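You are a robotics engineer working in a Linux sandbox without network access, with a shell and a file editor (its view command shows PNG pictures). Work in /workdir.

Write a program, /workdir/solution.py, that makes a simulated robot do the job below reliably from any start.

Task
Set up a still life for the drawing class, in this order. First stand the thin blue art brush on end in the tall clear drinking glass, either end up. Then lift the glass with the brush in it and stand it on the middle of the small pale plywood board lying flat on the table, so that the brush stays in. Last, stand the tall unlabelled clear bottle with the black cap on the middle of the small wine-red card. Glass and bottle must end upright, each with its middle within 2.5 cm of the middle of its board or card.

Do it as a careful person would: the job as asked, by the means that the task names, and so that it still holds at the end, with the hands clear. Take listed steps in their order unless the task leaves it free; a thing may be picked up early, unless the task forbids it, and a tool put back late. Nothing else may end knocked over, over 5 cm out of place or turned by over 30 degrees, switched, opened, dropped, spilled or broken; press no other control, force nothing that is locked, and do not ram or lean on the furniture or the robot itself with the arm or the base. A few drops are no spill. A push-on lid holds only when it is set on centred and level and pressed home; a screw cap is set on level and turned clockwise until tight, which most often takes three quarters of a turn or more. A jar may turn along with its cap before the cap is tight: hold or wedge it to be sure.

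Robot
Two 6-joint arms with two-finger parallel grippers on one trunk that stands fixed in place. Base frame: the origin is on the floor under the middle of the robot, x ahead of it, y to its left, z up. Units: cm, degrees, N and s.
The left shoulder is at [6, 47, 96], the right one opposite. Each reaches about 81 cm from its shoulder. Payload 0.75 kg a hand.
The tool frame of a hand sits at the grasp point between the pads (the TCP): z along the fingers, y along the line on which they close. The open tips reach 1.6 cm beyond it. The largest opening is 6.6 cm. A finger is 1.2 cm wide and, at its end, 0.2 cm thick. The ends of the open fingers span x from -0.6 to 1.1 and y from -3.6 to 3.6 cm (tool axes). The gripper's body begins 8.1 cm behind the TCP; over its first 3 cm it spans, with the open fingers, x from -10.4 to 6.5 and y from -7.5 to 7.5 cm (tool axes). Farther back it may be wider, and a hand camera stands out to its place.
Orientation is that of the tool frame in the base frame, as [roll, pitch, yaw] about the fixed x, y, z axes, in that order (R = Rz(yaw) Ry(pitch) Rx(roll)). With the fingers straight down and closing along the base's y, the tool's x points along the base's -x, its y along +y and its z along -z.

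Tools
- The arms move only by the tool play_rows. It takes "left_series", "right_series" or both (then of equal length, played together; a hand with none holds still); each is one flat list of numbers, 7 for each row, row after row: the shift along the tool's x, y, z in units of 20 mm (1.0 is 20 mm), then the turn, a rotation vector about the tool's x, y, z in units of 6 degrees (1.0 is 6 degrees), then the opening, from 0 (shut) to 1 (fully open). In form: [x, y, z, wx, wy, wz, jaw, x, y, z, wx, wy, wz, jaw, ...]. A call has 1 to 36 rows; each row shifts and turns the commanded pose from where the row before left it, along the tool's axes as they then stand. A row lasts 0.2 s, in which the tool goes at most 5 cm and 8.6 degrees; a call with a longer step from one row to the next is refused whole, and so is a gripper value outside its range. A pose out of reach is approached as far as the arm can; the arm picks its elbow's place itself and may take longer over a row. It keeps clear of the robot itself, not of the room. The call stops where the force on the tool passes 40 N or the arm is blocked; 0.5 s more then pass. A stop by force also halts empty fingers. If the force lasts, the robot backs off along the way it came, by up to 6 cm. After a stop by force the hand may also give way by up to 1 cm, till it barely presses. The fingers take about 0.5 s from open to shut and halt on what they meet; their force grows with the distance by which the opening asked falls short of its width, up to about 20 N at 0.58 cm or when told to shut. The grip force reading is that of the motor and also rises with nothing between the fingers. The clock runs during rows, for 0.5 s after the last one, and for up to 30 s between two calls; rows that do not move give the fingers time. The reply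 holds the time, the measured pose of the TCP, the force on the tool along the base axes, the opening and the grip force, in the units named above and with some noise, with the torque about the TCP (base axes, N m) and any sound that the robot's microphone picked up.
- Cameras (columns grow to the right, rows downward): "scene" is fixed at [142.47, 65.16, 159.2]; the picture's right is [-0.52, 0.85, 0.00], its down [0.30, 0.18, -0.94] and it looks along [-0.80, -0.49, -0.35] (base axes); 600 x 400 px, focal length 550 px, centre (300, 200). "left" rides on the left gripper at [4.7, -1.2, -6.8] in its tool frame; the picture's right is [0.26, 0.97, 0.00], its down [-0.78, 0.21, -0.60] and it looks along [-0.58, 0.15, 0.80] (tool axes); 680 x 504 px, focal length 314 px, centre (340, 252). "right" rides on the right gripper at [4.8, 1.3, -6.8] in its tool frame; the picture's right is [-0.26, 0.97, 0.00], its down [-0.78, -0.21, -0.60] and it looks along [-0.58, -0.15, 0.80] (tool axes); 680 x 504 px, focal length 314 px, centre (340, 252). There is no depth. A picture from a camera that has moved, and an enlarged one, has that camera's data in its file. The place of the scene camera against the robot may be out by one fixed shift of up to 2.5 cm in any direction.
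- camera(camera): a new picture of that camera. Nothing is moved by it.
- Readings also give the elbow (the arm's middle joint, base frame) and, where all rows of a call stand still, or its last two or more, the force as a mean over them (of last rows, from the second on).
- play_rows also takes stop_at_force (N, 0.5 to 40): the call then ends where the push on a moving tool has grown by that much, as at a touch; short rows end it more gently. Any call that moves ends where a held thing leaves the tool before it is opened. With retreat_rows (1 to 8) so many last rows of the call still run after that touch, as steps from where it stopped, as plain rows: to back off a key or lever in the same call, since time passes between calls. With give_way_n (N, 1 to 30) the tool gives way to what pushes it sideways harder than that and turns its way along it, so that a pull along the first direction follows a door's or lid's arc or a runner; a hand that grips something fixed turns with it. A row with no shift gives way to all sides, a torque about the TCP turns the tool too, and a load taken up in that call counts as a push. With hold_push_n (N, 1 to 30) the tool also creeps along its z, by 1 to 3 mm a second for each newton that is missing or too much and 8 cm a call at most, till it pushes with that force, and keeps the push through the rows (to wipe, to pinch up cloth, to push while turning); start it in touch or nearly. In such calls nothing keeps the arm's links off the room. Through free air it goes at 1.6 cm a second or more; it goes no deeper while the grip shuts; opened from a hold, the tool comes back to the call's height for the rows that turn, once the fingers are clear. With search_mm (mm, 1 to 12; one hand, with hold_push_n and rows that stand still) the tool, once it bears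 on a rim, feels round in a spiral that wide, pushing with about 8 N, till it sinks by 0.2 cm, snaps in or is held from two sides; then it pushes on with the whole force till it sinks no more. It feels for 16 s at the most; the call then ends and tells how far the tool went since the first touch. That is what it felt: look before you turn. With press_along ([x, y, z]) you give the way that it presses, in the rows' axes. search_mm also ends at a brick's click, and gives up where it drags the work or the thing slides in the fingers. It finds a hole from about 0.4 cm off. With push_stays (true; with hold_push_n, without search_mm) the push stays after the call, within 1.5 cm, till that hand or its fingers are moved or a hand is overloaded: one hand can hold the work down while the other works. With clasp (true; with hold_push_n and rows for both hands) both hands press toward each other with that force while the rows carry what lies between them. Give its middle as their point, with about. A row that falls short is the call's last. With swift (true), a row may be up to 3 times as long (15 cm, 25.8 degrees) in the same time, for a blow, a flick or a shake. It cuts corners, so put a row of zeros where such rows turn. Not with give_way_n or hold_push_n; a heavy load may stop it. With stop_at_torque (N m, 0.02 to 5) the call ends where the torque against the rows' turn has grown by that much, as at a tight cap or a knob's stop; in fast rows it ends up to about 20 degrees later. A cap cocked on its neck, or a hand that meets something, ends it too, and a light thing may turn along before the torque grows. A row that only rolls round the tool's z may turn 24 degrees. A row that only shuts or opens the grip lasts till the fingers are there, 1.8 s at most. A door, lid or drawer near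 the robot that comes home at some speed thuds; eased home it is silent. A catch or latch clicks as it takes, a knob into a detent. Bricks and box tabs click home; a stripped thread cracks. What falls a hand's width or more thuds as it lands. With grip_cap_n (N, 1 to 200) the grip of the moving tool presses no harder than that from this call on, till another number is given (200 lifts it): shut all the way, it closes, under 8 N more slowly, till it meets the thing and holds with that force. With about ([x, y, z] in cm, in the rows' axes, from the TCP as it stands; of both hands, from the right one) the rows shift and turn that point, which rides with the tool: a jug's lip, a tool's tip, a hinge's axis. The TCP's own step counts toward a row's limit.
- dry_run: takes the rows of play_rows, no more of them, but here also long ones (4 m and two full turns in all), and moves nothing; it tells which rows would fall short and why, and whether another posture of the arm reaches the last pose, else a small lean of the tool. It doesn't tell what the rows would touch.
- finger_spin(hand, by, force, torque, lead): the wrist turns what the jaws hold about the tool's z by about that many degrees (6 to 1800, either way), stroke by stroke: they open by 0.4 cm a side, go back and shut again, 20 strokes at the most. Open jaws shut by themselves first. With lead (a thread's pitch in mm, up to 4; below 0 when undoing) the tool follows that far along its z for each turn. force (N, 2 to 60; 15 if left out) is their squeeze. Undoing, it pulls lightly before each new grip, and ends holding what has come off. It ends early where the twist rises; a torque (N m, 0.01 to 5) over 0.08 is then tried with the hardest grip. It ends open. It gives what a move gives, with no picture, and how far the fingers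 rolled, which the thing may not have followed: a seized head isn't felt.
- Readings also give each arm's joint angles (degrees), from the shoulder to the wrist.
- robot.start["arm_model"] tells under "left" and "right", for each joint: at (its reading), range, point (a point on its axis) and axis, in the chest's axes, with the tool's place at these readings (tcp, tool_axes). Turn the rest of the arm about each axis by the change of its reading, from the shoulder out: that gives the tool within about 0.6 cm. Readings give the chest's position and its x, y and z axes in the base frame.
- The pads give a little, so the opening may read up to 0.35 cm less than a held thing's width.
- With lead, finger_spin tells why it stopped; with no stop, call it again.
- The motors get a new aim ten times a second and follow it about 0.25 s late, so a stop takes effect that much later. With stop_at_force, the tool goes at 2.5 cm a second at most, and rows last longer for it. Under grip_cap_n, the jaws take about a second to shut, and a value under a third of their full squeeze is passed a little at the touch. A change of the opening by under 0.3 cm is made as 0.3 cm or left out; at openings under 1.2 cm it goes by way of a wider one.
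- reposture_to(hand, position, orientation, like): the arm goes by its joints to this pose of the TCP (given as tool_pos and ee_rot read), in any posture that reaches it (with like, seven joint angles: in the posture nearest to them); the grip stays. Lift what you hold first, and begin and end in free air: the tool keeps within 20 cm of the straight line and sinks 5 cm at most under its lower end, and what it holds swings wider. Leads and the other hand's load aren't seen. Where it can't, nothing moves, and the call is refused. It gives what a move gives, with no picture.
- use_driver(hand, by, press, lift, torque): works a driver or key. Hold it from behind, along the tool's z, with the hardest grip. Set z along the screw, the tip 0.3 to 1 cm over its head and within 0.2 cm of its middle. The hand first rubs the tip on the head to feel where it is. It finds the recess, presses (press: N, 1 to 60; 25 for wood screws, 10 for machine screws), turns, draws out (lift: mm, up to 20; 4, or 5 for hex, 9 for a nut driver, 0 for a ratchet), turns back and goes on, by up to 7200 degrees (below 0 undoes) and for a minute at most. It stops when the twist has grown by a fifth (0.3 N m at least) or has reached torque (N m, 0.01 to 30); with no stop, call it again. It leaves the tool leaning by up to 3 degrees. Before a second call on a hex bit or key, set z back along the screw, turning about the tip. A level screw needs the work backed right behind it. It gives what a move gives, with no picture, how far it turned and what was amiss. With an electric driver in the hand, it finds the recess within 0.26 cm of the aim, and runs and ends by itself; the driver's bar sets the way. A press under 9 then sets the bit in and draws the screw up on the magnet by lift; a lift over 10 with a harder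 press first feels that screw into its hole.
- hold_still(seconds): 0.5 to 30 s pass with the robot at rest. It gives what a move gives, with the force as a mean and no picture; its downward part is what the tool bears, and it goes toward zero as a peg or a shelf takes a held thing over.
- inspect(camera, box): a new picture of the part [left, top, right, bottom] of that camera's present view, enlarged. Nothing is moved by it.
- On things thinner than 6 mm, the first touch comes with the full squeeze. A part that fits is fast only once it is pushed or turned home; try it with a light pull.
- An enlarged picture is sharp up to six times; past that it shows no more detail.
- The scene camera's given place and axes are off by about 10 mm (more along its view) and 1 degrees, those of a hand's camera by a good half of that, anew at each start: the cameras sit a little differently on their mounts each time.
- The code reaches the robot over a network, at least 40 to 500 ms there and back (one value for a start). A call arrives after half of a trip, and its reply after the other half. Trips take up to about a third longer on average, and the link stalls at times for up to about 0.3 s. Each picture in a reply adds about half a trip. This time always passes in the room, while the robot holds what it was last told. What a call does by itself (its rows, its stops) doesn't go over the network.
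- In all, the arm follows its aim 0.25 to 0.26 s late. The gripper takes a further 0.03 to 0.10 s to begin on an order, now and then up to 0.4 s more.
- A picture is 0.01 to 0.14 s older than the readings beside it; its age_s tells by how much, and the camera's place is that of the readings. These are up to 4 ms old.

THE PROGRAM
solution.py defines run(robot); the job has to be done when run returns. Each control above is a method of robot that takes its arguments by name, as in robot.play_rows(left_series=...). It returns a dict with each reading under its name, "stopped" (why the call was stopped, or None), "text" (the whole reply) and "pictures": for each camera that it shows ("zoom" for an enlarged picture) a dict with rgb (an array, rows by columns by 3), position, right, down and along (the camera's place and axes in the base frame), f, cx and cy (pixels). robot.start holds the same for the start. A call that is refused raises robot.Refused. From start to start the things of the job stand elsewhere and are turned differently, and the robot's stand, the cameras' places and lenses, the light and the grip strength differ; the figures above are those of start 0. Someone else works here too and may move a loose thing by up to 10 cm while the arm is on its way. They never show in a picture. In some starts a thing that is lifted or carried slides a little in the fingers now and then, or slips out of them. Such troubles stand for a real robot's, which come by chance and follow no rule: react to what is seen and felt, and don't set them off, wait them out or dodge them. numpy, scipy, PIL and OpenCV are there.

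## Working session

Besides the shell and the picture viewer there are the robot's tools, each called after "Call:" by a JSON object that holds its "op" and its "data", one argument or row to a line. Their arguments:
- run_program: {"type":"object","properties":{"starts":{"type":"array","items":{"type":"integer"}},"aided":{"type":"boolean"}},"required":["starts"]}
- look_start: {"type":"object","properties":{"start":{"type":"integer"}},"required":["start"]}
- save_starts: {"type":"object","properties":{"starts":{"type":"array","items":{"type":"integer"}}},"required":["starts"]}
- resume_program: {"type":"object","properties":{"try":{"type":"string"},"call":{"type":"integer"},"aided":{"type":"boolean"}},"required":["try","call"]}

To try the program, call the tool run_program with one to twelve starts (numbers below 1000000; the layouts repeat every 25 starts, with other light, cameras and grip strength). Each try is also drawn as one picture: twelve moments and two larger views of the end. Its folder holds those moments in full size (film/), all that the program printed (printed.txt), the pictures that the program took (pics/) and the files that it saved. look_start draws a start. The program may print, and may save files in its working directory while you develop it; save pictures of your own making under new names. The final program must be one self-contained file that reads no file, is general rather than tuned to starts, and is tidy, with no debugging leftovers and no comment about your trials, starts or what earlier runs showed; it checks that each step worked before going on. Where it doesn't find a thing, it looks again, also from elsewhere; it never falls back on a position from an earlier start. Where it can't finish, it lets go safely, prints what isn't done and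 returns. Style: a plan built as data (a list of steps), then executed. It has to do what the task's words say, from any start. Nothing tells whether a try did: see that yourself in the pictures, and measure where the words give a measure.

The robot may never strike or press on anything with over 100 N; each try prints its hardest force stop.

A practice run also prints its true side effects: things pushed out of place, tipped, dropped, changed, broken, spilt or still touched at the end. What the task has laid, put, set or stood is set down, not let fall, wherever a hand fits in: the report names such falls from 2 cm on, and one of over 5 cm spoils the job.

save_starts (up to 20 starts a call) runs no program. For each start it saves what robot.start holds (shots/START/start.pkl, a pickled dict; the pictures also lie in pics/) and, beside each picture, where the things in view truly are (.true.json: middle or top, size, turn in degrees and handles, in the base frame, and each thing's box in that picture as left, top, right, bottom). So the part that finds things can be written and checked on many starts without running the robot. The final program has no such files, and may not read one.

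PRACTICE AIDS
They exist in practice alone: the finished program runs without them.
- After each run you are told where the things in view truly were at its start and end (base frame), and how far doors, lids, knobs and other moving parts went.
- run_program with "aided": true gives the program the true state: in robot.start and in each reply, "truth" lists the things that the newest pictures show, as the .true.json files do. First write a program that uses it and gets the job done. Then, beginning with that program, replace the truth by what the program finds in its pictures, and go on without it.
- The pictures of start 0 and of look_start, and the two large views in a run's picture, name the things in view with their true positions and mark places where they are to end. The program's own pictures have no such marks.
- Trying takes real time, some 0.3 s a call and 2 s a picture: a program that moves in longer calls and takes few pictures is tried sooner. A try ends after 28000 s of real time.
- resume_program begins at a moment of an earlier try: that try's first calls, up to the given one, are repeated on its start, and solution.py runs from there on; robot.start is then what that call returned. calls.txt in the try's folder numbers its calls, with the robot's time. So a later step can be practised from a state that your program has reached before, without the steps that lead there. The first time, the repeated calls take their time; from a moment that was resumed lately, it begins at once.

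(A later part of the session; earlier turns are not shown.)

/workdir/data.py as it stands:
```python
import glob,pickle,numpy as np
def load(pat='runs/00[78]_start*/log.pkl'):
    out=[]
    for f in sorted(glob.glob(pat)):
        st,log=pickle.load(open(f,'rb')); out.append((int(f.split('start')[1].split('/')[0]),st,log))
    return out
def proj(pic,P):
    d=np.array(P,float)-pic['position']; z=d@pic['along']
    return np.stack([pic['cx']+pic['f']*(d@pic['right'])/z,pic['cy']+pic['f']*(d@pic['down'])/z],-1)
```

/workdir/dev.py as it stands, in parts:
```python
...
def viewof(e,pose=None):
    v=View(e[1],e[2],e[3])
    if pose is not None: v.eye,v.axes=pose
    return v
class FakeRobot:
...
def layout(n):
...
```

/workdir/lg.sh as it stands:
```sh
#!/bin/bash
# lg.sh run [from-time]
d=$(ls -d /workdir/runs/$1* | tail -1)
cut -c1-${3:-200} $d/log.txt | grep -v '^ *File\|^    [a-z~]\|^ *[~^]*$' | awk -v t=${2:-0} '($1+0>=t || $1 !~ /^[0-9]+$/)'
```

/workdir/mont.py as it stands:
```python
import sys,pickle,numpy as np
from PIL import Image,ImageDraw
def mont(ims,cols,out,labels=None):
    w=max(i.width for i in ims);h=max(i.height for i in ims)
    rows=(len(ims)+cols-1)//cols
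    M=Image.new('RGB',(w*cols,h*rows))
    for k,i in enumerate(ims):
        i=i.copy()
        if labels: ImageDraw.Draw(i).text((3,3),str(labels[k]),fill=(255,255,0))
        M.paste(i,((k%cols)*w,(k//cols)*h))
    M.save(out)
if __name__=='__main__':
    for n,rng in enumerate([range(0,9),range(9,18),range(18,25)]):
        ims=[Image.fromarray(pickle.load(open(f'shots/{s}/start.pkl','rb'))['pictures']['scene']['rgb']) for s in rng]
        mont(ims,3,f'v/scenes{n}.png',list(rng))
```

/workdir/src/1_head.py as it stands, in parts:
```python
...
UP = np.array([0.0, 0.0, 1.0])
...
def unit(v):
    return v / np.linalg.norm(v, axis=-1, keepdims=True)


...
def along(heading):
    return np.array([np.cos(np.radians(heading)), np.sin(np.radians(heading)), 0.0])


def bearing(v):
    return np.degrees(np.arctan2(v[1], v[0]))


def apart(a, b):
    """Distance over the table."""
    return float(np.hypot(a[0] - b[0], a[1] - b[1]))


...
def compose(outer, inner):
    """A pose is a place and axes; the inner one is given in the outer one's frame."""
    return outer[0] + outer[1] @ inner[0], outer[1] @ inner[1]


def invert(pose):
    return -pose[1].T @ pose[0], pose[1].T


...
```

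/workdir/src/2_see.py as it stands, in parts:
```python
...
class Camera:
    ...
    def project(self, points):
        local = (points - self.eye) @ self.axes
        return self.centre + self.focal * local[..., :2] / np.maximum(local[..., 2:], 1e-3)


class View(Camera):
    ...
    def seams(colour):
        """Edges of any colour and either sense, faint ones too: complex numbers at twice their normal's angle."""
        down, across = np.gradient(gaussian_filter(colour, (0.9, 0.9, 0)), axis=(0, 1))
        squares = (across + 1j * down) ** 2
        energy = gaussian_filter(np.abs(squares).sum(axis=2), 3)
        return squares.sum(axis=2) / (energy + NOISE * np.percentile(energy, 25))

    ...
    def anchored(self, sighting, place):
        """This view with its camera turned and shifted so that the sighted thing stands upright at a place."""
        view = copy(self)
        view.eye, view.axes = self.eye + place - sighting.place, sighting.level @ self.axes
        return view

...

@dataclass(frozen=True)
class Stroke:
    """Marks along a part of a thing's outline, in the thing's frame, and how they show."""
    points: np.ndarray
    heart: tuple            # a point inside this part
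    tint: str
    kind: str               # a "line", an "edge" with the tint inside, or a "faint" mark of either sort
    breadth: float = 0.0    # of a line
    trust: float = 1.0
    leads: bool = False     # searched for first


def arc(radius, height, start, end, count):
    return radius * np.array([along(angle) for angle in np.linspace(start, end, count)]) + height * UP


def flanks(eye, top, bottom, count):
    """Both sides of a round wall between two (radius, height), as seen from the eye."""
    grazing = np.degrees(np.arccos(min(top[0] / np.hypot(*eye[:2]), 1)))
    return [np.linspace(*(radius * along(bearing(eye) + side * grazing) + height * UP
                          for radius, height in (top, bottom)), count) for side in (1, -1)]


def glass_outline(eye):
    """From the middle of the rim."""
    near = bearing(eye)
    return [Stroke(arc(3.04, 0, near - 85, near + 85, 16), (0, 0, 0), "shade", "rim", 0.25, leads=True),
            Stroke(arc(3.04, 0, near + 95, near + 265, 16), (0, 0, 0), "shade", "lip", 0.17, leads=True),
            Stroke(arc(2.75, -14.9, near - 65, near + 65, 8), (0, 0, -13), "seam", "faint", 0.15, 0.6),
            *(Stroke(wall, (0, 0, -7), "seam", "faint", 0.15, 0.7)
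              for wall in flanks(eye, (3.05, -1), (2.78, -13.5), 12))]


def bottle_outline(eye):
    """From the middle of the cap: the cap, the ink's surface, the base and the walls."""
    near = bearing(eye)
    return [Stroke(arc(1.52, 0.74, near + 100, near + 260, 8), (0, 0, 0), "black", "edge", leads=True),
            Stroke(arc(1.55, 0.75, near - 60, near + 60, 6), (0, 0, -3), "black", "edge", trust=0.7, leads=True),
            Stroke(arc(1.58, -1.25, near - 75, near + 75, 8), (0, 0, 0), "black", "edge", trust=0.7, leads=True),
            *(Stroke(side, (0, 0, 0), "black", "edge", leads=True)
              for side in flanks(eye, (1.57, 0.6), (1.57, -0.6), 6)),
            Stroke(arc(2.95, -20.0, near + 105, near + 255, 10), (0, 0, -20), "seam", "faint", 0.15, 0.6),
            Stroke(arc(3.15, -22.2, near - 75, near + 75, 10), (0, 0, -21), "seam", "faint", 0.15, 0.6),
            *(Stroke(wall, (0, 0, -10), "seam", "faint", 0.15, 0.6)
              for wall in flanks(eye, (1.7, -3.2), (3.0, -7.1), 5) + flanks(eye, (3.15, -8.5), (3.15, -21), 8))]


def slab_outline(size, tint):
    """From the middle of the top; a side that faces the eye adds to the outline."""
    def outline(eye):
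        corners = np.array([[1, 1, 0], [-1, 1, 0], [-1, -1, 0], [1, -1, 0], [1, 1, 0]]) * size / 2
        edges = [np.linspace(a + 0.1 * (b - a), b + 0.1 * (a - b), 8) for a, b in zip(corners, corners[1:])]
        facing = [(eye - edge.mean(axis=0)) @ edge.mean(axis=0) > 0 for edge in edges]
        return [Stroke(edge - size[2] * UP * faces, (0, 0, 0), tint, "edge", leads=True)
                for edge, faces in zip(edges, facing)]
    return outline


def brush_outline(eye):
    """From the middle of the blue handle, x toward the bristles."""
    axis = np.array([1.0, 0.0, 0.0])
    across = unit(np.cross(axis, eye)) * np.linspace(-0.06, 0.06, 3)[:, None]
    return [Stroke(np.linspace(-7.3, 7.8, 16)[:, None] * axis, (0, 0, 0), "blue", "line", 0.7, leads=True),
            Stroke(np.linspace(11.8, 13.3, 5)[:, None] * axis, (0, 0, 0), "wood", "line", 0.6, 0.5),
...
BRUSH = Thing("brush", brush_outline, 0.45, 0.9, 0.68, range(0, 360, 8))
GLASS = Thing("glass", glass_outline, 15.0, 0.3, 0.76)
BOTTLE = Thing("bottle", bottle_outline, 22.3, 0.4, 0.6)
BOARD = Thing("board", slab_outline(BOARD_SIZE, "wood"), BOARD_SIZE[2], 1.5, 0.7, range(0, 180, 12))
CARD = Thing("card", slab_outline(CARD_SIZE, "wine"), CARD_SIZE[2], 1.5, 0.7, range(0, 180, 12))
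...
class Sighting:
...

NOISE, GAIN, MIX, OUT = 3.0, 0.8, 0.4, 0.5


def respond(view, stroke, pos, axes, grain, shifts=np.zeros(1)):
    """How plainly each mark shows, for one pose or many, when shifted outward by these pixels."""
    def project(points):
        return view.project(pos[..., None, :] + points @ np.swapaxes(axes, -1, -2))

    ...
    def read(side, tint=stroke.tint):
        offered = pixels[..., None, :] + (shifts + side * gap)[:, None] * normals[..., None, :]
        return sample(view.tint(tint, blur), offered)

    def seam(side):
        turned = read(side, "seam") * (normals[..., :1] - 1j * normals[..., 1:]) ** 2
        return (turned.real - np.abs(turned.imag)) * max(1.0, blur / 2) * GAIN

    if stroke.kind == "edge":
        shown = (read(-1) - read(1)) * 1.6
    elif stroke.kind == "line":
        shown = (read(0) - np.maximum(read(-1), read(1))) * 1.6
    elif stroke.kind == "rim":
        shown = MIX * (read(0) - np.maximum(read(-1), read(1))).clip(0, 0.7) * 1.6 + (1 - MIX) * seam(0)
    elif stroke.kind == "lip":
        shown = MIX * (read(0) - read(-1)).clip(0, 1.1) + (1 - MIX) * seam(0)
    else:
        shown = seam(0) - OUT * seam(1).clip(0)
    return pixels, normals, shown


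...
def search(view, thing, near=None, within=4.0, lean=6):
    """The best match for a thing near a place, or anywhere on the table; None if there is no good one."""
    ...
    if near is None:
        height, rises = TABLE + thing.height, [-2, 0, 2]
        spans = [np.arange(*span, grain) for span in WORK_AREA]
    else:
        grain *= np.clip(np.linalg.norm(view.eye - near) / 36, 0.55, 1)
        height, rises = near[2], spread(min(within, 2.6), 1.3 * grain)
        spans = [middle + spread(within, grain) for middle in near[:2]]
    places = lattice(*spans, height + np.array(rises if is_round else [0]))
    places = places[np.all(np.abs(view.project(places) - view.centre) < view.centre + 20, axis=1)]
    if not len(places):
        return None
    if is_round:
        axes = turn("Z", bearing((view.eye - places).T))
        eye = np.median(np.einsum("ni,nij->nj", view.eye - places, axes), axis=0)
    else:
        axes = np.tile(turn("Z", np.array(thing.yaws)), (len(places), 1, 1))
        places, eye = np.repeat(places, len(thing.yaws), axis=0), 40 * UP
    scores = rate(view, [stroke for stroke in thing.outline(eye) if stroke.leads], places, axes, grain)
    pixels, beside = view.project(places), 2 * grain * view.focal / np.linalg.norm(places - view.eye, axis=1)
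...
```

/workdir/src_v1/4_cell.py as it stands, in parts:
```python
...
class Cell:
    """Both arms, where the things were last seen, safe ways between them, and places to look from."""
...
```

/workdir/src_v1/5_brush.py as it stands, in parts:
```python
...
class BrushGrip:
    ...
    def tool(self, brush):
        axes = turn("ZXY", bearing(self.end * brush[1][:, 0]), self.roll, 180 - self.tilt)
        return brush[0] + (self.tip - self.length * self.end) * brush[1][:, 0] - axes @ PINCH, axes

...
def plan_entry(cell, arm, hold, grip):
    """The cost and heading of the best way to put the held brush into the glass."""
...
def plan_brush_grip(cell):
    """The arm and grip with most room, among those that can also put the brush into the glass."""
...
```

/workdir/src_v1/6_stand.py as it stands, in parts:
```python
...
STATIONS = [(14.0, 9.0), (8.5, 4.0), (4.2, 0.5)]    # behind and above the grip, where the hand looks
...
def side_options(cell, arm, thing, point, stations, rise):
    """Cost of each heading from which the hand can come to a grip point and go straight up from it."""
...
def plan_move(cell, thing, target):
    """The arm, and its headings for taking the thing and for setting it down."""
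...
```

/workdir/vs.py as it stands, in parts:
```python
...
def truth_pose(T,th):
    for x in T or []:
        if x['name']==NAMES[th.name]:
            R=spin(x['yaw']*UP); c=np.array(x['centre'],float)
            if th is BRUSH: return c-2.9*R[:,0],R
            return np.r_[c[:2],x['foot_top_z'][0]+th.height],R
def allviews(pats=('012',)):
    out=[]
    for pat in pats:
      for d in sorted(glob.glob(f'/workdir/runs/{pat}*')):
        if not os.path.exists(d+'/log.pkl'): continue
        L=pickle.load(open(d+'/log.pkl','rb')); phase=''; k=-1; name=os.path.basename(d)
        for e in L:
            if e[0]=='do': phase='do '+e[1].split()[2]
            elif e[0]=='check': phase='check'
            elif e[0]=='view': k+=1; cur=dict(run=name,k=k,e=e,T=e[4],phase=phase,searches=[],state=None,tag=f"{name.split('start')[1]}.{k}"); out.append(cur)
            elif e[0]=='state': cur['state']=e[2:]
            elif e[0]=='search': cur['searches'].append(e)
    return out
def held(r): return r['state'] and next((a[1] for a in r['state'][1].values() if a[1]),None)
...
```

View /workdir/v/a.png

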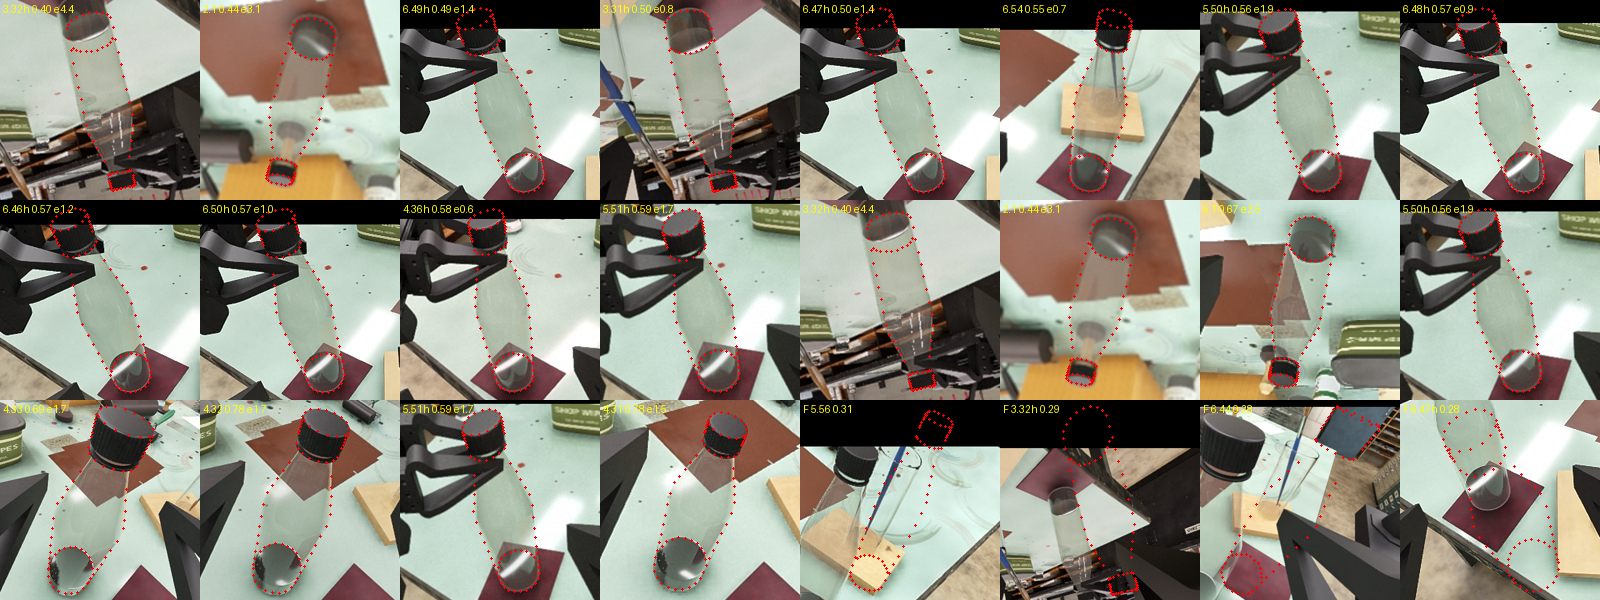

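```bash
cd /workdir && export OMP_NUM_THREADS=1 && time python3 t4.py bottle glass
```

```text
bottle  good 15 [0.34 0.58 0.62 0.68] err [1.2  2.65 3.38] bad 47 [0.41 0.38 0.35 0.34 0.34 0.33]
bottle scene good 7 [0.22 0.33 0.48 0.56] err [1.2  1.36 1.4 ] bad 7 [0.48 0.37 0.29 0.27 0.2  0.19]
glass  good 50 [0.33 0.51 0.65 0.76] err [0.97 2.59 3.37] bad 12 [0.61 0.37 0.34 0.34 0.33 0.31]
glass scene good 10 [0.39 0.4  0.42 0.47] err [0. 0. 0.] bad 4 [0.44 0.41 0.3  0.25]
real	2m19.190s
user	3m48.545s
sys	0m10.025s
```

View /workdir/v/a.png

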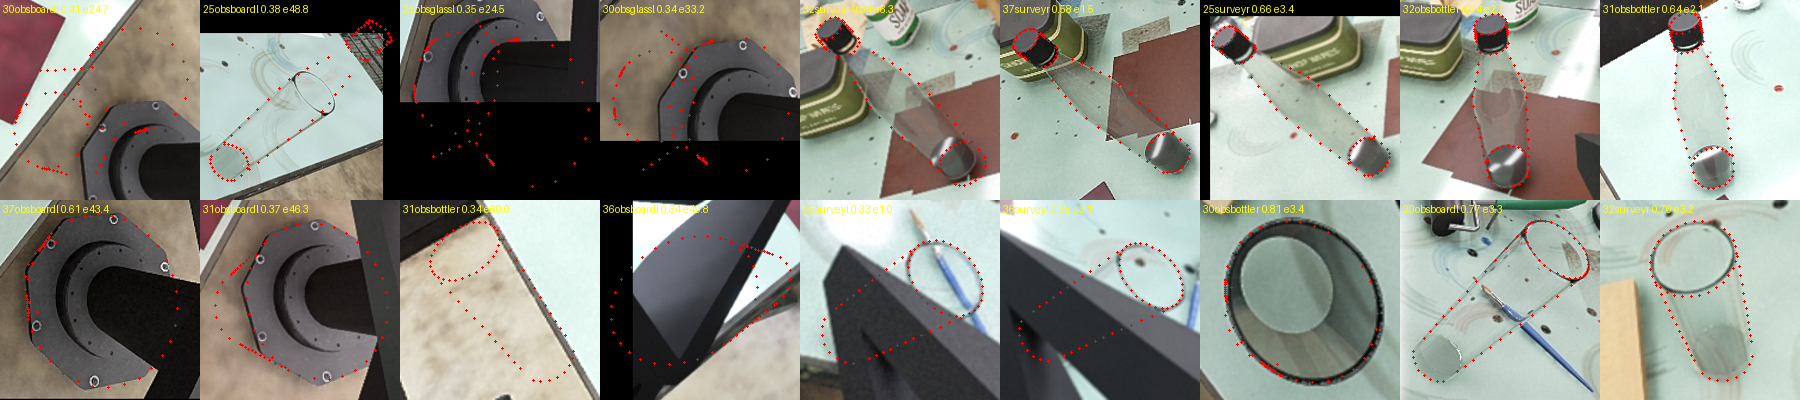

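```bash
cd /workdir && export OMP_NUM_THREADS=1 && time python3 e1.py card 1
```

```text
26 true [0.36 0.48 0.6  0.61 0.69 0.76] err [1.9  3.38 3.79 3.85] false [0.1  0.16 0.25 0.25] t 0.19
real	0m12.353s
user	0m19.408s
sys	0m2.880s
```

View /workdir/v/a.png

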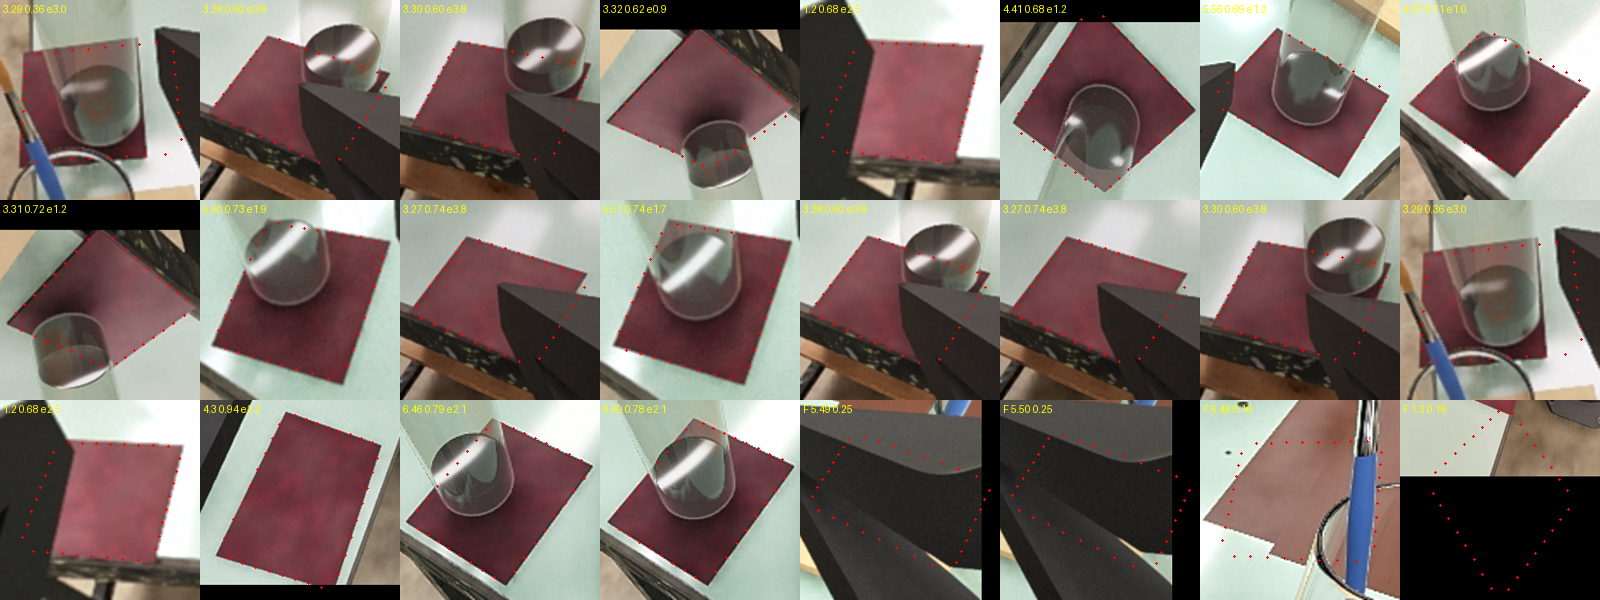

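```bash
cd /workdir && export OMP_NUM_THREADS=1 && python3 - <<'EOF'
s=open('src/2_see.py').read()
s=s.replace("energy + NOISE * np.percentile","energy + 3 * np.percentile")
s=s.replace("NOISE, GAIN, MIX, OUT = 3.0, 0.8, 0.4, 0.5\n\n\n","")
old=s[s.index('@dataclass(frozen=True)\nclass Stroke'):s.index('def arc(')]
new='''@dataclass(frozen=True)
class Stroke:
    """Marks along a part of a thing's outline, in the thing's frame, and how they show.

    An "edge" has the tint on its inner side and a "line" has it on neither side.  A glass's "rim" is
    a darker line, its far "lip" a darker step, and a "seam" is any change of colour, however faint.
    """
    points: np.ndarray
    heart: tuple            # a point inside this part
    kind: str = "seam"
    tint: str = "shade"
    breadth: float = 0.15
    trust: float = 1.0
    leads: bool = False     # searched for first


'''
s=s.replace(old,new)
old=s[s.index('def glass_outline'):s.index('@dataclass(frozen=True)\nclass Thing')]
new='''def glass_outline(eye):
    """From the middle of the rim: the rim, the base and the walls."""
    near = bearing(eye)
    return [Stroke(arc(3.04, 0, near - 85, near + 85, 16), (0, 0, 0), "rim", breadth=0.25, leads=True),
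            Stroke(arc(3.04, 0, near + 95, near + 265, 16), (0, 0, 0), "lip", breadth=0.17, leads=True),
            Stroke(arc(2.75, -14.9, near - 65, near + 65, 8), (0, 0, -13), trust=0.6),
            *(Stroke(wall, (0, 0, -7), trust=0.7) for wall in flanks(eye, (3.05, -1), (2.78, -13.5), 12))]


def bottle_outline(eye):
    """From the middle of the cap: the cap, the ink's surface, the base and the walls."""
    near, cap = bearing(eye), partial(Stroke, kind="edge", tint="black", breadth=0, leads=True)
    return [cap(arc(1.52, 0.74, near + 100, near + 260, 8), (0, 0, 0)),
            cap(arc(1.55, 0.75, near - 60, near + 60, 6), (0, 0, -3), trust=0.7),
            cap(arc(1.58, -1.25, near - 75, near + 75, 8), (0, 0, 0), trust=0.7),
            *(cap(side, (0, 0, 0)) for side in flanks(eye, (1.57, 0.6), (1.57, -0.6), 6)),
            Stroke(arc(2.95, -20.0, near + 105, near + 255, 10), (0, 0, -20), trust=0.6),
            Stroke(arc(3.15, -22.2, near - 75, near + 75, 10), (0, 0, -21), trust=0.6),
            *(Stroke(wall, (0, 0, -10), trust=0.6)
              for wall in flanks(eye, (1.7, -3.2), (3.0, -7.1), 5) + flanks(eye, (3.15, -8.5), (3.15, -21), 8))]


def slab_outline(size, tint):
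    """From the middle of the top; a side that faces the eye adds to the outline."""
    def outline(eye):
        corners = np.array([[1, 1, 0], [-1, 1, 0], [-1, -1, 0], [1, -1, 0], [1, 1, 0]]) * size / 2
        edges = [np.linspace(a + 0.1 * (b - a), b + 0.1 * (a - b), 8) for a, b in zip(corners, corners[1:])]
        edges = [edge - size[2] * UP * ((eye - edge.mean(axis=0)) @ edge.mean(axis=0) > 0) for edge in edges]
        return [*(Stroke(edge, (0, 0, 0), "edge", tint, 0, leads=True) for edge in edges),
                *(Stroke(edge, (0, 0, 0), trust=0.6) for edge in edges)]
    return outline


def brush_outline(eye):
    """From the middle of the blue handle, x toward the bristles."""
    axis = np.array([1.0, 0.0, 0.0])
    across = unit(np.cross(axis, eye)) * np.linspace(-0.06, 0.06, 3)[:, None]
    return [Stroke(np.linspace(-7.3, 7.8, 16)[:, None] * axis, (0, 0, 0), "line", "blue", 0.7, leads=True),
            Stroke(np.linspace(11.8, 13.3, 5)[:, None] * axis, (0, 0, 0), "line", "wood", 0.6, 0.5),
            *(Stroke(end * axis + across, (0, 0, 0), "edge", "blue", 0, 0.6) for end in (-8.35, 8.35))]


'''
s=s.replace(old,new)
s=s.replace("* max(1.0, blur / 2) * GAIN","* max(0.8, 0.4 * blur)")
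s=s.replace('''        shown = MIX * (read(0) - np.maximum(read(-1), read(1))).clip(0, 0.7) * 1.6 + (1 - MIX) * seam(0)''','''        shown = 0.64 * (read(0) - np.maximum(read(-1), read(1))).clip(0, 0.7) + 0.6 * seam(0)''')
s=s.replace('''MIX * (read(0) - read(-1)).clip(0, 1.1) + (1 - MIX) * seam(0)''','''0.4 * (read(0) - read(-1)).clip(0, 1.1) + 0.6 * seam(0)''')
s=s.replace("seam(0) - OUT * seam(1).clip(0)","seam(0) - 0.5 * seam(1).clip(0)")
s=s.replace('''    places = places[np.all(np.abs(view.project(places) - view.centre) < view.centre + 20, axis=1)]
''','''    places = places[np.all(np.abs(view.project(places) - view.centre) < view.centre + 20, axis=1)
                    & (np.linalg.norm(places - view.eye, axis=1) > (14 if near is None else 7))]
''')
open('src/2_see.py','w').write(s)
EOF
python3 e1.py card 1; cp v/a.png v/b.png; python3 e1.py board 1; python3 -c "
from PIL import Image
a,b=Image.open('/workdir/v/b.png'),Image.open('/workdir/v/a.png');c=Image.new('RGB',(a.width,a.height*2));c.paste(a,(0,0));c.paste(b,(0,a.height));c.save('/workdir/v/a.png')"
```

```text
26 true [0.53 0.55 0.57 0.63 0.73 0.83] err [1.52 3.49 3.66 6.93] false [0.17 0.23 0.25 0.25] t 0.33
49 true [0.57 0.67 0.68 0.71 0.74 0.81] err [0.83 1.54 1.98 3.34] false [0.23 0.46 0.53 0.53] t 0.34
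```

View /workdir/v/a.png

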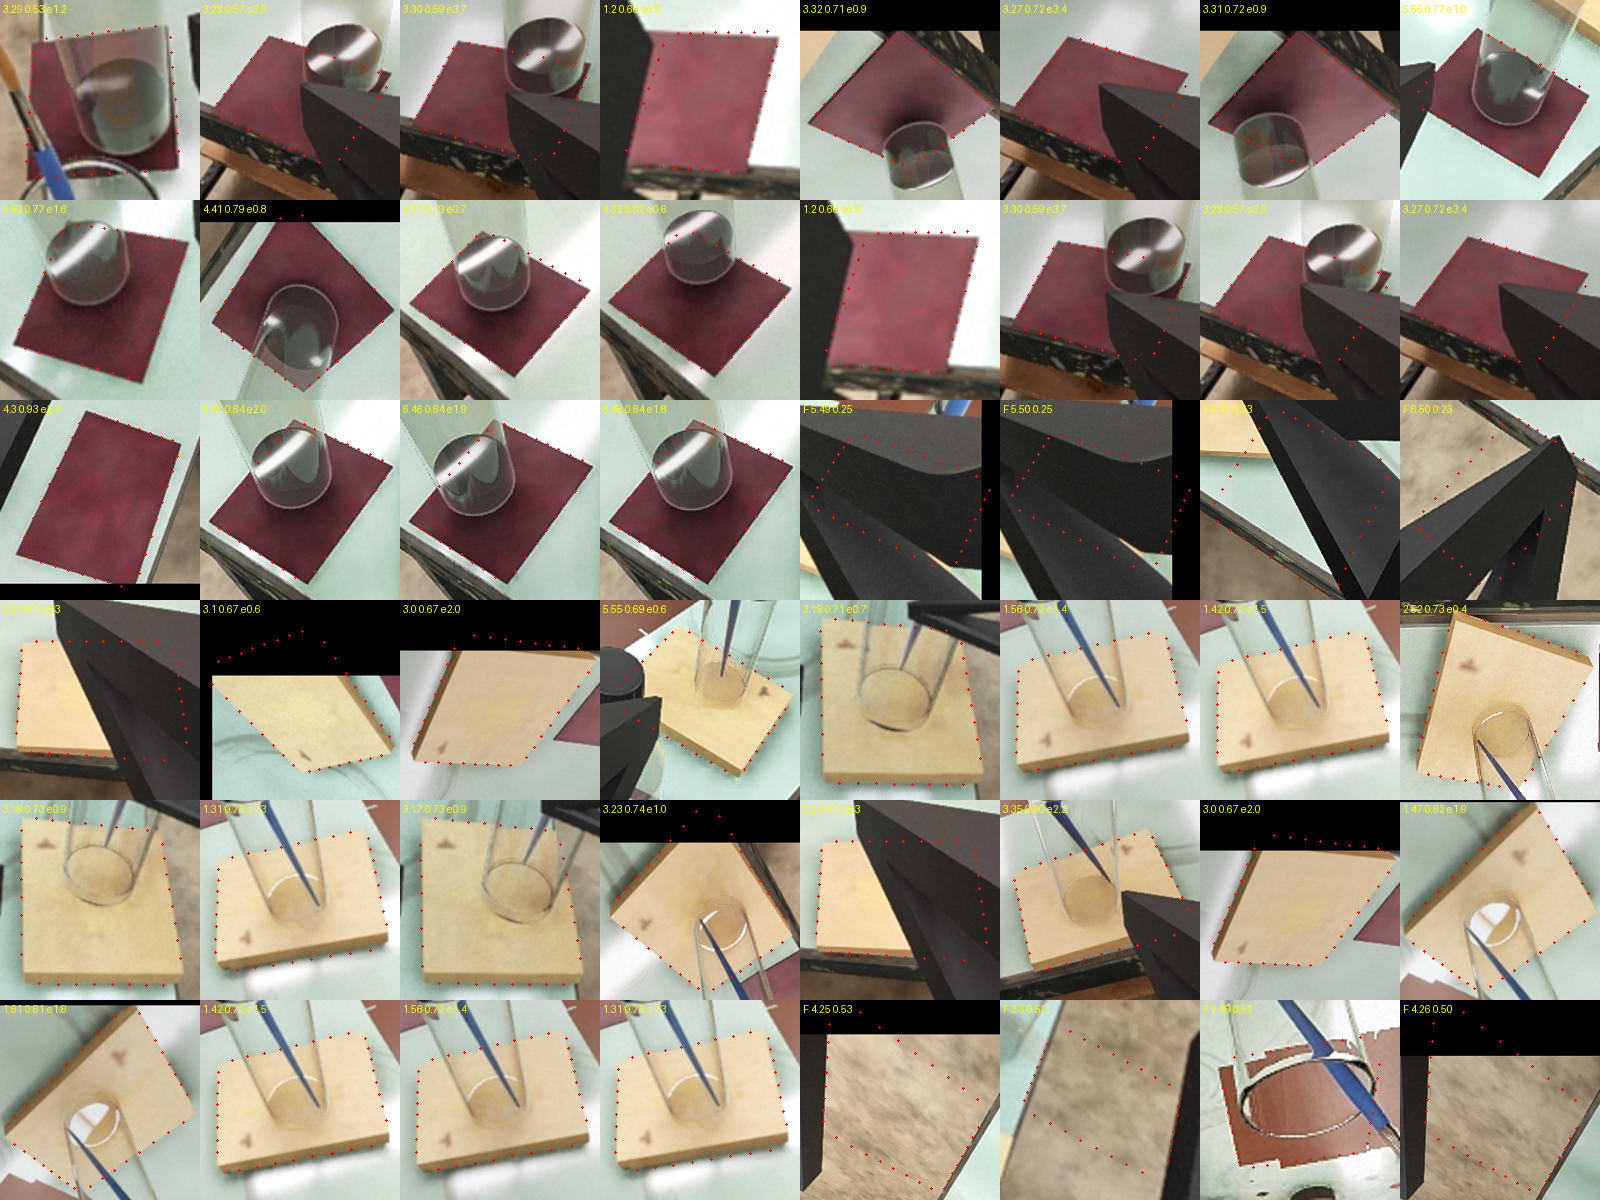

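```bash
cd /workdir && cat p1.py; ./lg.sh 012_start2 0 170 | grep -v "touch\| [rl] to" | tail -40
```

```text
from dev import *
Cell.park=lambda s,a:None
for n in range(25):
    c=Cell(FakeRobot(n)); c.poses=layout(n); t=time.time()
    b=c.poses[BRUSH]; out=f'{n} brush {b[0][:2]} {bearing(b[1][:,0]):.0f} glass {c.poses[GLASS][0][:2]} '
    try:
        arm,g=plan_brush_grip(c); path=arm.line(*g.stations(b),shifted(g.tool(b),-0.7*UP),spare=.4)
        e=plan_entry(c,arm,compose(invert(g.tool(b)),b),g)
        out+=f'{arm.side} {g} strain {strain(arm,path):.2f} room {c.gaps(arm,arm.hull(path,jaw=5))[:,1:].min():.1f} entry {e[0]:.2f} {e[1]:.0f}'
        c.lean=along(e[1])
    except Trouble as x: out+=str(x)
    out+=f' t{time.time()-t:.1f}'; del c.poses[BRUSH]
    for th,tg in((GLASS,BOARD),(BOTTLE,CARD)):
        t=time.time()
        try: arm,take,put=plan_move(c,th,tg); out+=f' | {arm.side[0]} {take:.0f} {put:.0f}'
        except Trouble as x: out+=' | '+str(x)
        out+=f' t{time.time()-t:.1f}'
        c.poses[th]=(c.poses[tg][0]+th.height*UP,np.eye(3))
    print(out)
  347 CHECK stand the brush in the glass
  350   v50 glass near 0.87 [ 48.07  -3.74 106.71] lean [-0.4  0.1] place [ 48.   -3.7 106.7]  true [48.4 -3.3 99.3]
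  354   v51 glass near 0.76 [ 48.14  -3.69 107.22] lean [-1.   0.1] place [ 47.8  -3.7 106.8]  true [48.4 -3.3 99.3]
  354   v51 glass wide 0.74 [ 48.42  -3.61 107.  ] lean [-2.4  0.1] place [ 47.7  -3.6 106. ] NO true [48.4 -3.3 99.3]
  354   v[51, 50] brush 0.78 ends [[48.5, -5.2, 93.0], [48.1, 2.3, 114.2]] true [ 48.5  -2.1 103.9]
  354   -> True
  354 CHECK stand the glass on the board
  358   v52 board near 0.90 [48.44 -4.28 91.63] lean [0.  0.8] place [48.4 -3.9 91.7]  true [48.1 -3.9 90.9]
  358   v52 glass near 0.70 [ 47.61  -2.89 107.39] lean [-1.3 -0.3] place [ 47.3  -3.  106.8]  true [48.4 -3.3 99.3]
  358   -> True
  358 CHECK stand the bottle on the card
  358   -> False
  358 DO stand the bottle on the card
  363 TROUBLE no hand can bring the bottle to the card
  363 CHECK stand the brush in the glass
  366   v53 glass near 0.79 [ 48.09  -3.76 106.82] lean [-0.8  0.3] place [ 47.9  -3.7 106.7]  true [48.4 -3.3 99.3]
  370   v54 glass near 0.75 [ 48.23  -3.64 107.2 ] lean [-1.2  0.1] place [ 47.9  -3.6 106.7]  true [48.4 -3.3 99.3]
  370   v54 glass wide 0.61 [ 63.63  -3.32 106.23] lean [-1.3 -0.1] place [ 63.2  -3.4 105.3] NO true [48.4 -3.3 99.3]
  370   v[54, 53] brush 0.78 ends [[48.2, -5.4, 93.0], [48.0, 2.3, 114.1]] true [ 48.5  -2.1 103.9]
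  370   -> True
  370 CHECK stand the glass on the board
  374   v55 board near 0.92 [48.35 -4.34 91.84] lean [0.1 0.2] place [48.4 -4.2 91.9]  true [48.1 -3.9 90.9]
  374   v55 glass near 0.71 [ 47.76  -2.66 107.22] lean [-1.1  0.4] place [ 47.5  -2.5 106.8]  true [48.4 -3.3 99.3]
  374   -> True
  374 CHECK stand the bottle on the card
  374   -> False
  374 DO stand the bottle on the card
  378 TROUBLE no hand can bring the bottle to the card
  378 CHECK stand the brush in the glass
  382   v56 glass near 0.88 [ 48.07  -3.79 106.76] lean [-0.8  0. ] place [ 47.8  -3.8 106.6]  true [48.4 -3.3 99.3]
  386   v57 glass near 0.74 [ 48.05  -3.69 107.28] lean [-1.2  0.1] place [ 47.7  -3.7 106.8]  true [48.4 -3.3 99.3]
  386   v57 glass wide 0.75 [ 48.56  -3.54 106.93] lean [-2.2 -0.4] place [ 47.9  -3.7 105.9] NO true [48.4 -3.3 99.3]
  386   v[57, 56] brush 0.78 ends [[48.3, -5.4, 93.0], [48.0, 2.2, 114.2]] true [ 48.5  -2.1 103.9]
  386   -> True
  386 CHECK stand the glass on the board
  390   v58 board near 0.91 [48.32 -4.31 91.76] lean [-0.4  0.9] place [48.1 -3.9 91.7]  true [48.1 -3.9 90.9]
  390   v58 glass near 0.73 [ 48.03  -2.85 107.17] lean [-0.8 -0.6] place [ 47.8  -3.  106.8]  true [48.4 -3.3 99.3]
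  390   -> True
  390 CHECK stand the bottle on the card
  390   -> False
```

```bash
cd /workdir && export OMP_NUM_THREADS=1 && cat > p2.py <<'EOF'
from dev import *
from multiprocessing import Pool
Cell.park=lambda s,a:None
def job(a):
    n,seed,mode=a; rng=np.random.default_rng(seed*100+n)
    c=Cell(FakeRobot(n)); c.poses=layout(n); T=dict(c.poses)
    for th,(p,R) in c.poses.items(): c.poses[th]=(p+np.r_[rng.uniform(-2,2,2),0],R)
    out=[]
    try:
        arm,g=plan_brush_grip(c); b=c.poses[BRUSH]; e=plan_entry(c,arm,compose(invert(g.tool(b)),b),g); c.lean=along(e[1])
    except Trouble as x: out.append(f'{x} {c.poses[BRUSH][0][:2]} {bearing(c.poses[BRUSH][1][:,0]):.0f} glass {c.poses[GLASS][0][:2]}')
    del c.poses[BRUSH]
    for th,tg in((GLASS,BOARD),(BOTTLE,CARD)):
        try: arm,take,put=plan_move(c,th,tg)
        except Trouble as x: out.append(f'{x} {c.poses[th][0][:2]} {c.poses[tg][0][:2]} true {T[th][0][:2]}')
        c.poses[th]=(c.poses[tg][0]+th.height*UP,np.eye(3))
    return n,out
for n in range(25): L=layout(n); print(n,*[f'{t.name} {p[0][:2].round()}' for t,p in sorted(L.items(),key=lambda x:x[0].name)],round(bearing(L[BRUSH][1][:,0])))
with Pool(2) as p:
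    for n,o in p.map(job,[(n,s,0) for n in range(25) for s in range(3)]):
        if o: print(n,o)
EOF
time python3 p2.py
```

```text
0 board [56. -5.] bottle [62. 13.] brush [ 63. -30.] card [46. 14.] glass [ 45. -28.] 131
1 board [55.  0.] bottle [68. 33.] brush [ 63. -24.] card [45. 23.] glass [ 44. -21.] -154
2 board [48. -4.] bottle [71. 13.] brush [ 63. -23.] card [46. 12.] glass [ 44. -32.] -144
3 board [46. -4.] bottle [64. 30.] brush [ 64. -33.] card [44. 14.] glass [ 45. -25.] -150
4 board [54.  6.] bottle [59. 34.] brush [ 62. -32.] card [46. 30.] glass [ 56. -15.] 53
5 board [59.  3.] bottle [69. 21.] brush [ 68. -28.] card [54. 21.] glass [ 53. -11.] 129
6 board [52. -3.] bottle [54. 23.] brush [ 62. -23.] card [47. 13.] glass [ 46. -25.] -133
7 board [51. -5.] bottle [69. 12.] brush [ 58. -37.] card [47. 21.] glass [ 49. -19.] -7
8 board [63. -8.] bottle [65. 29.] brush [ 64. -37.] card [50. 18.] glass [ 55. -27.] 73
9 board [50. -9.] bottle [55. 25.] brush [ 53. -43.] card [54. 11.] glass [ 48. -22.] 115
10 board [46. 12.] bottle [61. 33.] brush [ 48. -21.] card [47. 32.] glass [43. -5.] 32
11 board [51.  7.] bottle [72. 31.] brush [ 56. -30.] card [45. 25.] glass [ 50. -12.] -20
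12 board [ 58. -11.] bottle [60.  8.] brush [ 62. -40.] card [50. 23.] glass [ 52. -30.] 89
13 board [50.  8.] bottle [61. 34.] brush [ 61. -24.] card [47. 29.] glass [59. -8.] -142
14 board [ 52. -10.] bottle [72. 16.] brush [ 59. -35.] card [54. 21.] glass [ 60. -24.] 21
15 board [59.  9.] bottle [70. 37.] brush [ 55. -24.] card [51. 27.] glass [56. -5.] 59
16 board [55. -6.] bottle [52. 24.] brush [ 57. -45.] card [47. 11.] glass [ 46. -27.] 97
17 board [55.  6.] bottle [61. 28.] brush [ 55. -20.] card [46. 28.] glass [ 43. -23.] -82
18 board [57.  6.] bottle [58. 42.] brush [ 59. -11.] card [46. 35.] glass [ 51. -13.] -83
19 board [ 56. -10.] bottle [50. 18.] brush [ 66. -44.] card [45.  6.] glass [ 44. -35.] 132
20 board [56. -6.] bottle [62. 12.] brush [ 63. -27.] card [46. 12.] glass [ 45. -23.] -129
21 board [48. -8.] bottle [57. 19.] brush [ 66. -39.] card [47.  8.] glass [ 49. -25.] 174
22 board [58.  4.] bottle [66. 34.] brush [ 64. -37.] card [50. 24.] glass [ 57. -16.] 152
23 board [56. -2.] bottle [55. 34.] brush [ 46. -33.] card [49. 19.] glass [ 58. -18.] 27
24 board [55. -8.] bottle [49. 18.] brush [ 62. -35.] card [47.  8.] glass [ 43. -38.] -131
2 ['no hand can bring the bottle to the card [72.97 13.56] [47.77 11.47] true [71.4 13.3]']
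14 ['no hand can bring the bottle to the card [73.35 14.18] [53.42 22.08] true [71.5 16.1]']
real	0m24.846s
user	0m48.264s
sys	0m0.224s
```

```bash
cd /workdir && export OMP_NUM_THREADS=1 && cat > p3.py <<'EOF'
from dev import *
import dev
c=Cell(FakeRobot(2)); c.poses={}
arm=c.arms['left']; print(arm.links)
c.poses[GLASS]=(np.array([48,-30,105.]),np.eye(3))
for pitch in (0,6,13,20,28):
    dev.PITCH=pitch; print('pitch',pitch)
    for x in (42,46,50,66,70,73,76):
        row=''
        for y in range(-4,50,4):
            c.poses[BOTTLE]=(np.array([x,y,112.3]),np.eye(3))
            row+=f'{len(side_options(c,arm,BOTTLE,np.array([x,y,109.9]),STATIONS,2)):3d}'
        print(x,row)
EOF
time python3 p3.py
```

```text
[np.float64(30.583794728581346), np.float64(30.000648326327884), np.float64(19.970906338972203)]
pitch 0
42  16 18 20 22 22 22 22 20 18 16 16 16 14 14
46  16 18 18 20 22 22 22 22 22 20 18 18 18 18
50  14 16 18 18 20 20 22 22 22 22 22 22 22 22
66   0  2  6  8 12 14 16 16 16 18 18 18 18 18
70   0  0  0  4  6 10 12 14 14 16 16 16 16 16
73   0  0  0  0  4  6  8 10 12 12 14 14 14 14
76   0  0  0  0  0  0  0  0  0  0  0  0  0  0
pitch 6
42  16 18 20 20 22 22 22 20 18 16 16 16 16 16
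46  14 16 18 20 20 22 22 22 22 20 20 18 18 18
50  12 14 16 18 20 20 22 22 22 22 22 22 22 22
66   0  0  4  8 10 12 12 14 16 16 18 18 18 18
70   0  0  0  2  6  8 10 10 12 12 14 14 16 16
73   0  0  0  0  2  4  6  8 10 10 10 12 12 12
76   0  0  0  0  0  0  0  0  0  0  0  0  0  0
pitch 13
42  14 16 16 18 20 20 20 20 20 16 16 16 16 16
46  12 14 16 16 18 20 20 20 20 20 20 20 20 20
50  10 14 14 16 16 18 18 20 20 20 20 20 20 20
66   0  0  2  6  8 10 12 14 14 14 14 14 16 16
70   0  0  0  0  4  6  8 10 12 12 12 14 14 14
73   0  0  0  0  0  2  6  6  8 10 10 10 10 10
76   0  0  0  0  0  0  0  0  0  0  0  0  0  0
pitch 20
42  14 14 16 18 18 20 20 20 20 18 16 16 16 16
46  12 14 16 16 18 18 20 20 20 20 20 20 20 20
50  10 12 14 16 16 18 18 20 20 20 20 20 20 20
66   0  0  0  6  8 12 10 12 14 14 14 14 14 14
70   0  0  0  0  4  6  8 10 10 10 12 12 12 12
73   0  0  0  0  0  0  4  8  8 10 10 12 10 10
76   0  0  0  0  0  0  0  0  0  0  0  0  0  0
pitch 28
42  14 16 18 18 20 22 22 22 22 20 16 16 16 16
46  12 14 16 18 18 20 22 22 22 22 22 20 20 20
50  10 12 14 16 18 18 20 20 22 22 22 22 22 22
66   0  0  0  0  4  8 10 12 14 14 16 16 16 16
70   0  0  0  0  0  0  4  6 10 12 12 12 12 12
73   0  0  0  0  0  0  0  2  4  6  6 10 10 10
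76   0  0  0  0  0  0  0  0  0  0  0  0  0  0
real	0m10.341s
user	0m10.285s
sys	0m0.036s
```

```bash
cd /workdir && export OMP_NUM_THREADS=1 && cat > e2.py <<'EOF'
# foot against slab
from vs import *
from multiprocessing import Pool
R=allviews(sys.argv[1].split(',') if len(sys.argv)>1 else ('011','012'))
def job(i):
    r=R[i]; out=[]
    if r['state'] is None: return out
    for th,tg in((GLASS,BOARD),(BOTTLE,CARD)):
        names={s[3] for s in r['searches']}
        p,q=truth_pose(r['T'],th),truth_pose(r['T'],tg)
        if not {th.name,tg.name}<=names or p is None or q is None or apart(p[0],q[0])>6: continue
        v=viewof(r['e']); a=search(v,replace(tg,enough=-9),q[0],6); v=v.anchored(a,q[0])
        s=search(v,replace(th,enough=-9),p[0]+[.7,-.7,0],4,lean=12)
        foot=s.pos-th.height*s.axes[:,2]; h=p[0][2]-th.height; ray=foot-v.eye; f2=v.eye+ray*(h-v.eye[2])/ray[2]
        out.append((r['tag']+('h' if held(r) else ''),th.name,round(a.score,2),round(s.score,2),(foot-p[0])[:2],(f2-p[0])[:2],round(foot[2]-h,1),np.degrees(s.axes[:2,2]).round(1)))
    return out
with Pool(2) as p: Q=sum(p.map(job,range(len(R))),[])
for h in(0,1):
    for th in('glass','bottle'):
        S=[q for q in Q if q[0].endswith('h')==h and q[1]==th]
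        print('held' if h else 'stands',th,len(S),'old',np.percentile([np.hypot(*q[4]) for q in S],[50,90,100]),'new',np.percentile([np.hypot(*q[5]) for q in S],[50,90,100]))
        for q in sorted(S,key=lambda q:-np.hypot(*q[5]))[:4]: print('   ',*q)
EOF
time python3 e2.py
```

```text
stands glass 20 old [0.71 0.96 1.05] new [0.34 0.42 0.65]
    1.61 glass 0.82 0.66 [-0.61 -0.85] [-0.38 -0.52] 0.5 [-1.2  0.5]
    1.47 glass 0.82 0.64 [-0.56 -0.35] [-0.44 -0.18] 0.3 [-0.6 -0.2]
    2.43 glass 0.77 0.74 [ 0.07 -0.63] [ 0.19 -0.37] 0.4 [-0.8  0.1]
    4.30 glass 0.95 0.61 [-0.11  0.37] [-0.17  0.38] -0.1 [-1.3 -1.4]
stands bottle 4 old [0.33 0.49 0.56] new [0.1  0.16 0.17]
    6.54 bottle 0.89 0.56 [-0.06  0.55] [ 0.16 -0.05] 0.8 [0.6 1.1]
    4.41 bottle 0.78 0.7 [-0.14  0.21] [ 0.04 -0.15] 0.5 [-1.2 -0.5]
    5.56 bottle 0.77 0.62 [-0.13  0.29] [0.03 0.05] 0.4 [-2.4 -1.2]
    3.36 bottle 0.82 0.78 [-0.11  0.33] [ 0.   -0.05] 0.7 [1.  1.2]
held glass 17 old [0.59 0.7  0.78] new [0.23 0.35 0.41]
    5.41h glass 0.76 0.61 [-0.27  0.73] [-0.28  0.31] 0.5 [-1.4  1. ]
    2.40h glass 0.83 0.64 [0.25 0.53] [0.25 0.31] 0.3 [-0.1 -0.1]
    2.32h glass 0.82 0.68 [0.31 0.66] [0.23 0.23] 0.5 [ 1.  -0.8]
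    2.30h glass 0.83 0.68 [0.33 0.59] [0.24 0.19] 0.5 [ 1.1 -0.3]
held bottle 14 old [0.35 0.6  2.13] new [0.31 1.04 2.21]
    3.30h bottle 0.59 0.34 [-2.04 -0.6 ] [-2.12 -0.62] -0.1 [-0.3  4.4]
    4.35h bottle 0.82 0.34 [ 0.57 -0.15] [-0.22 -1.08] -1.5 [-0.3  0.4]
    3.31h bottle 0.72 0.5 [ 0.26 -0.11] [0.78 0.48] 0.5 [-1.3 -0.3]
    3.28h bottle 0.55 0.38 [0.09 0.32] [0.67 0.51] 0.7 [-2.5  2.2]
real	0m27.801s
user	0m46.586s
sys	0m1.115s
```

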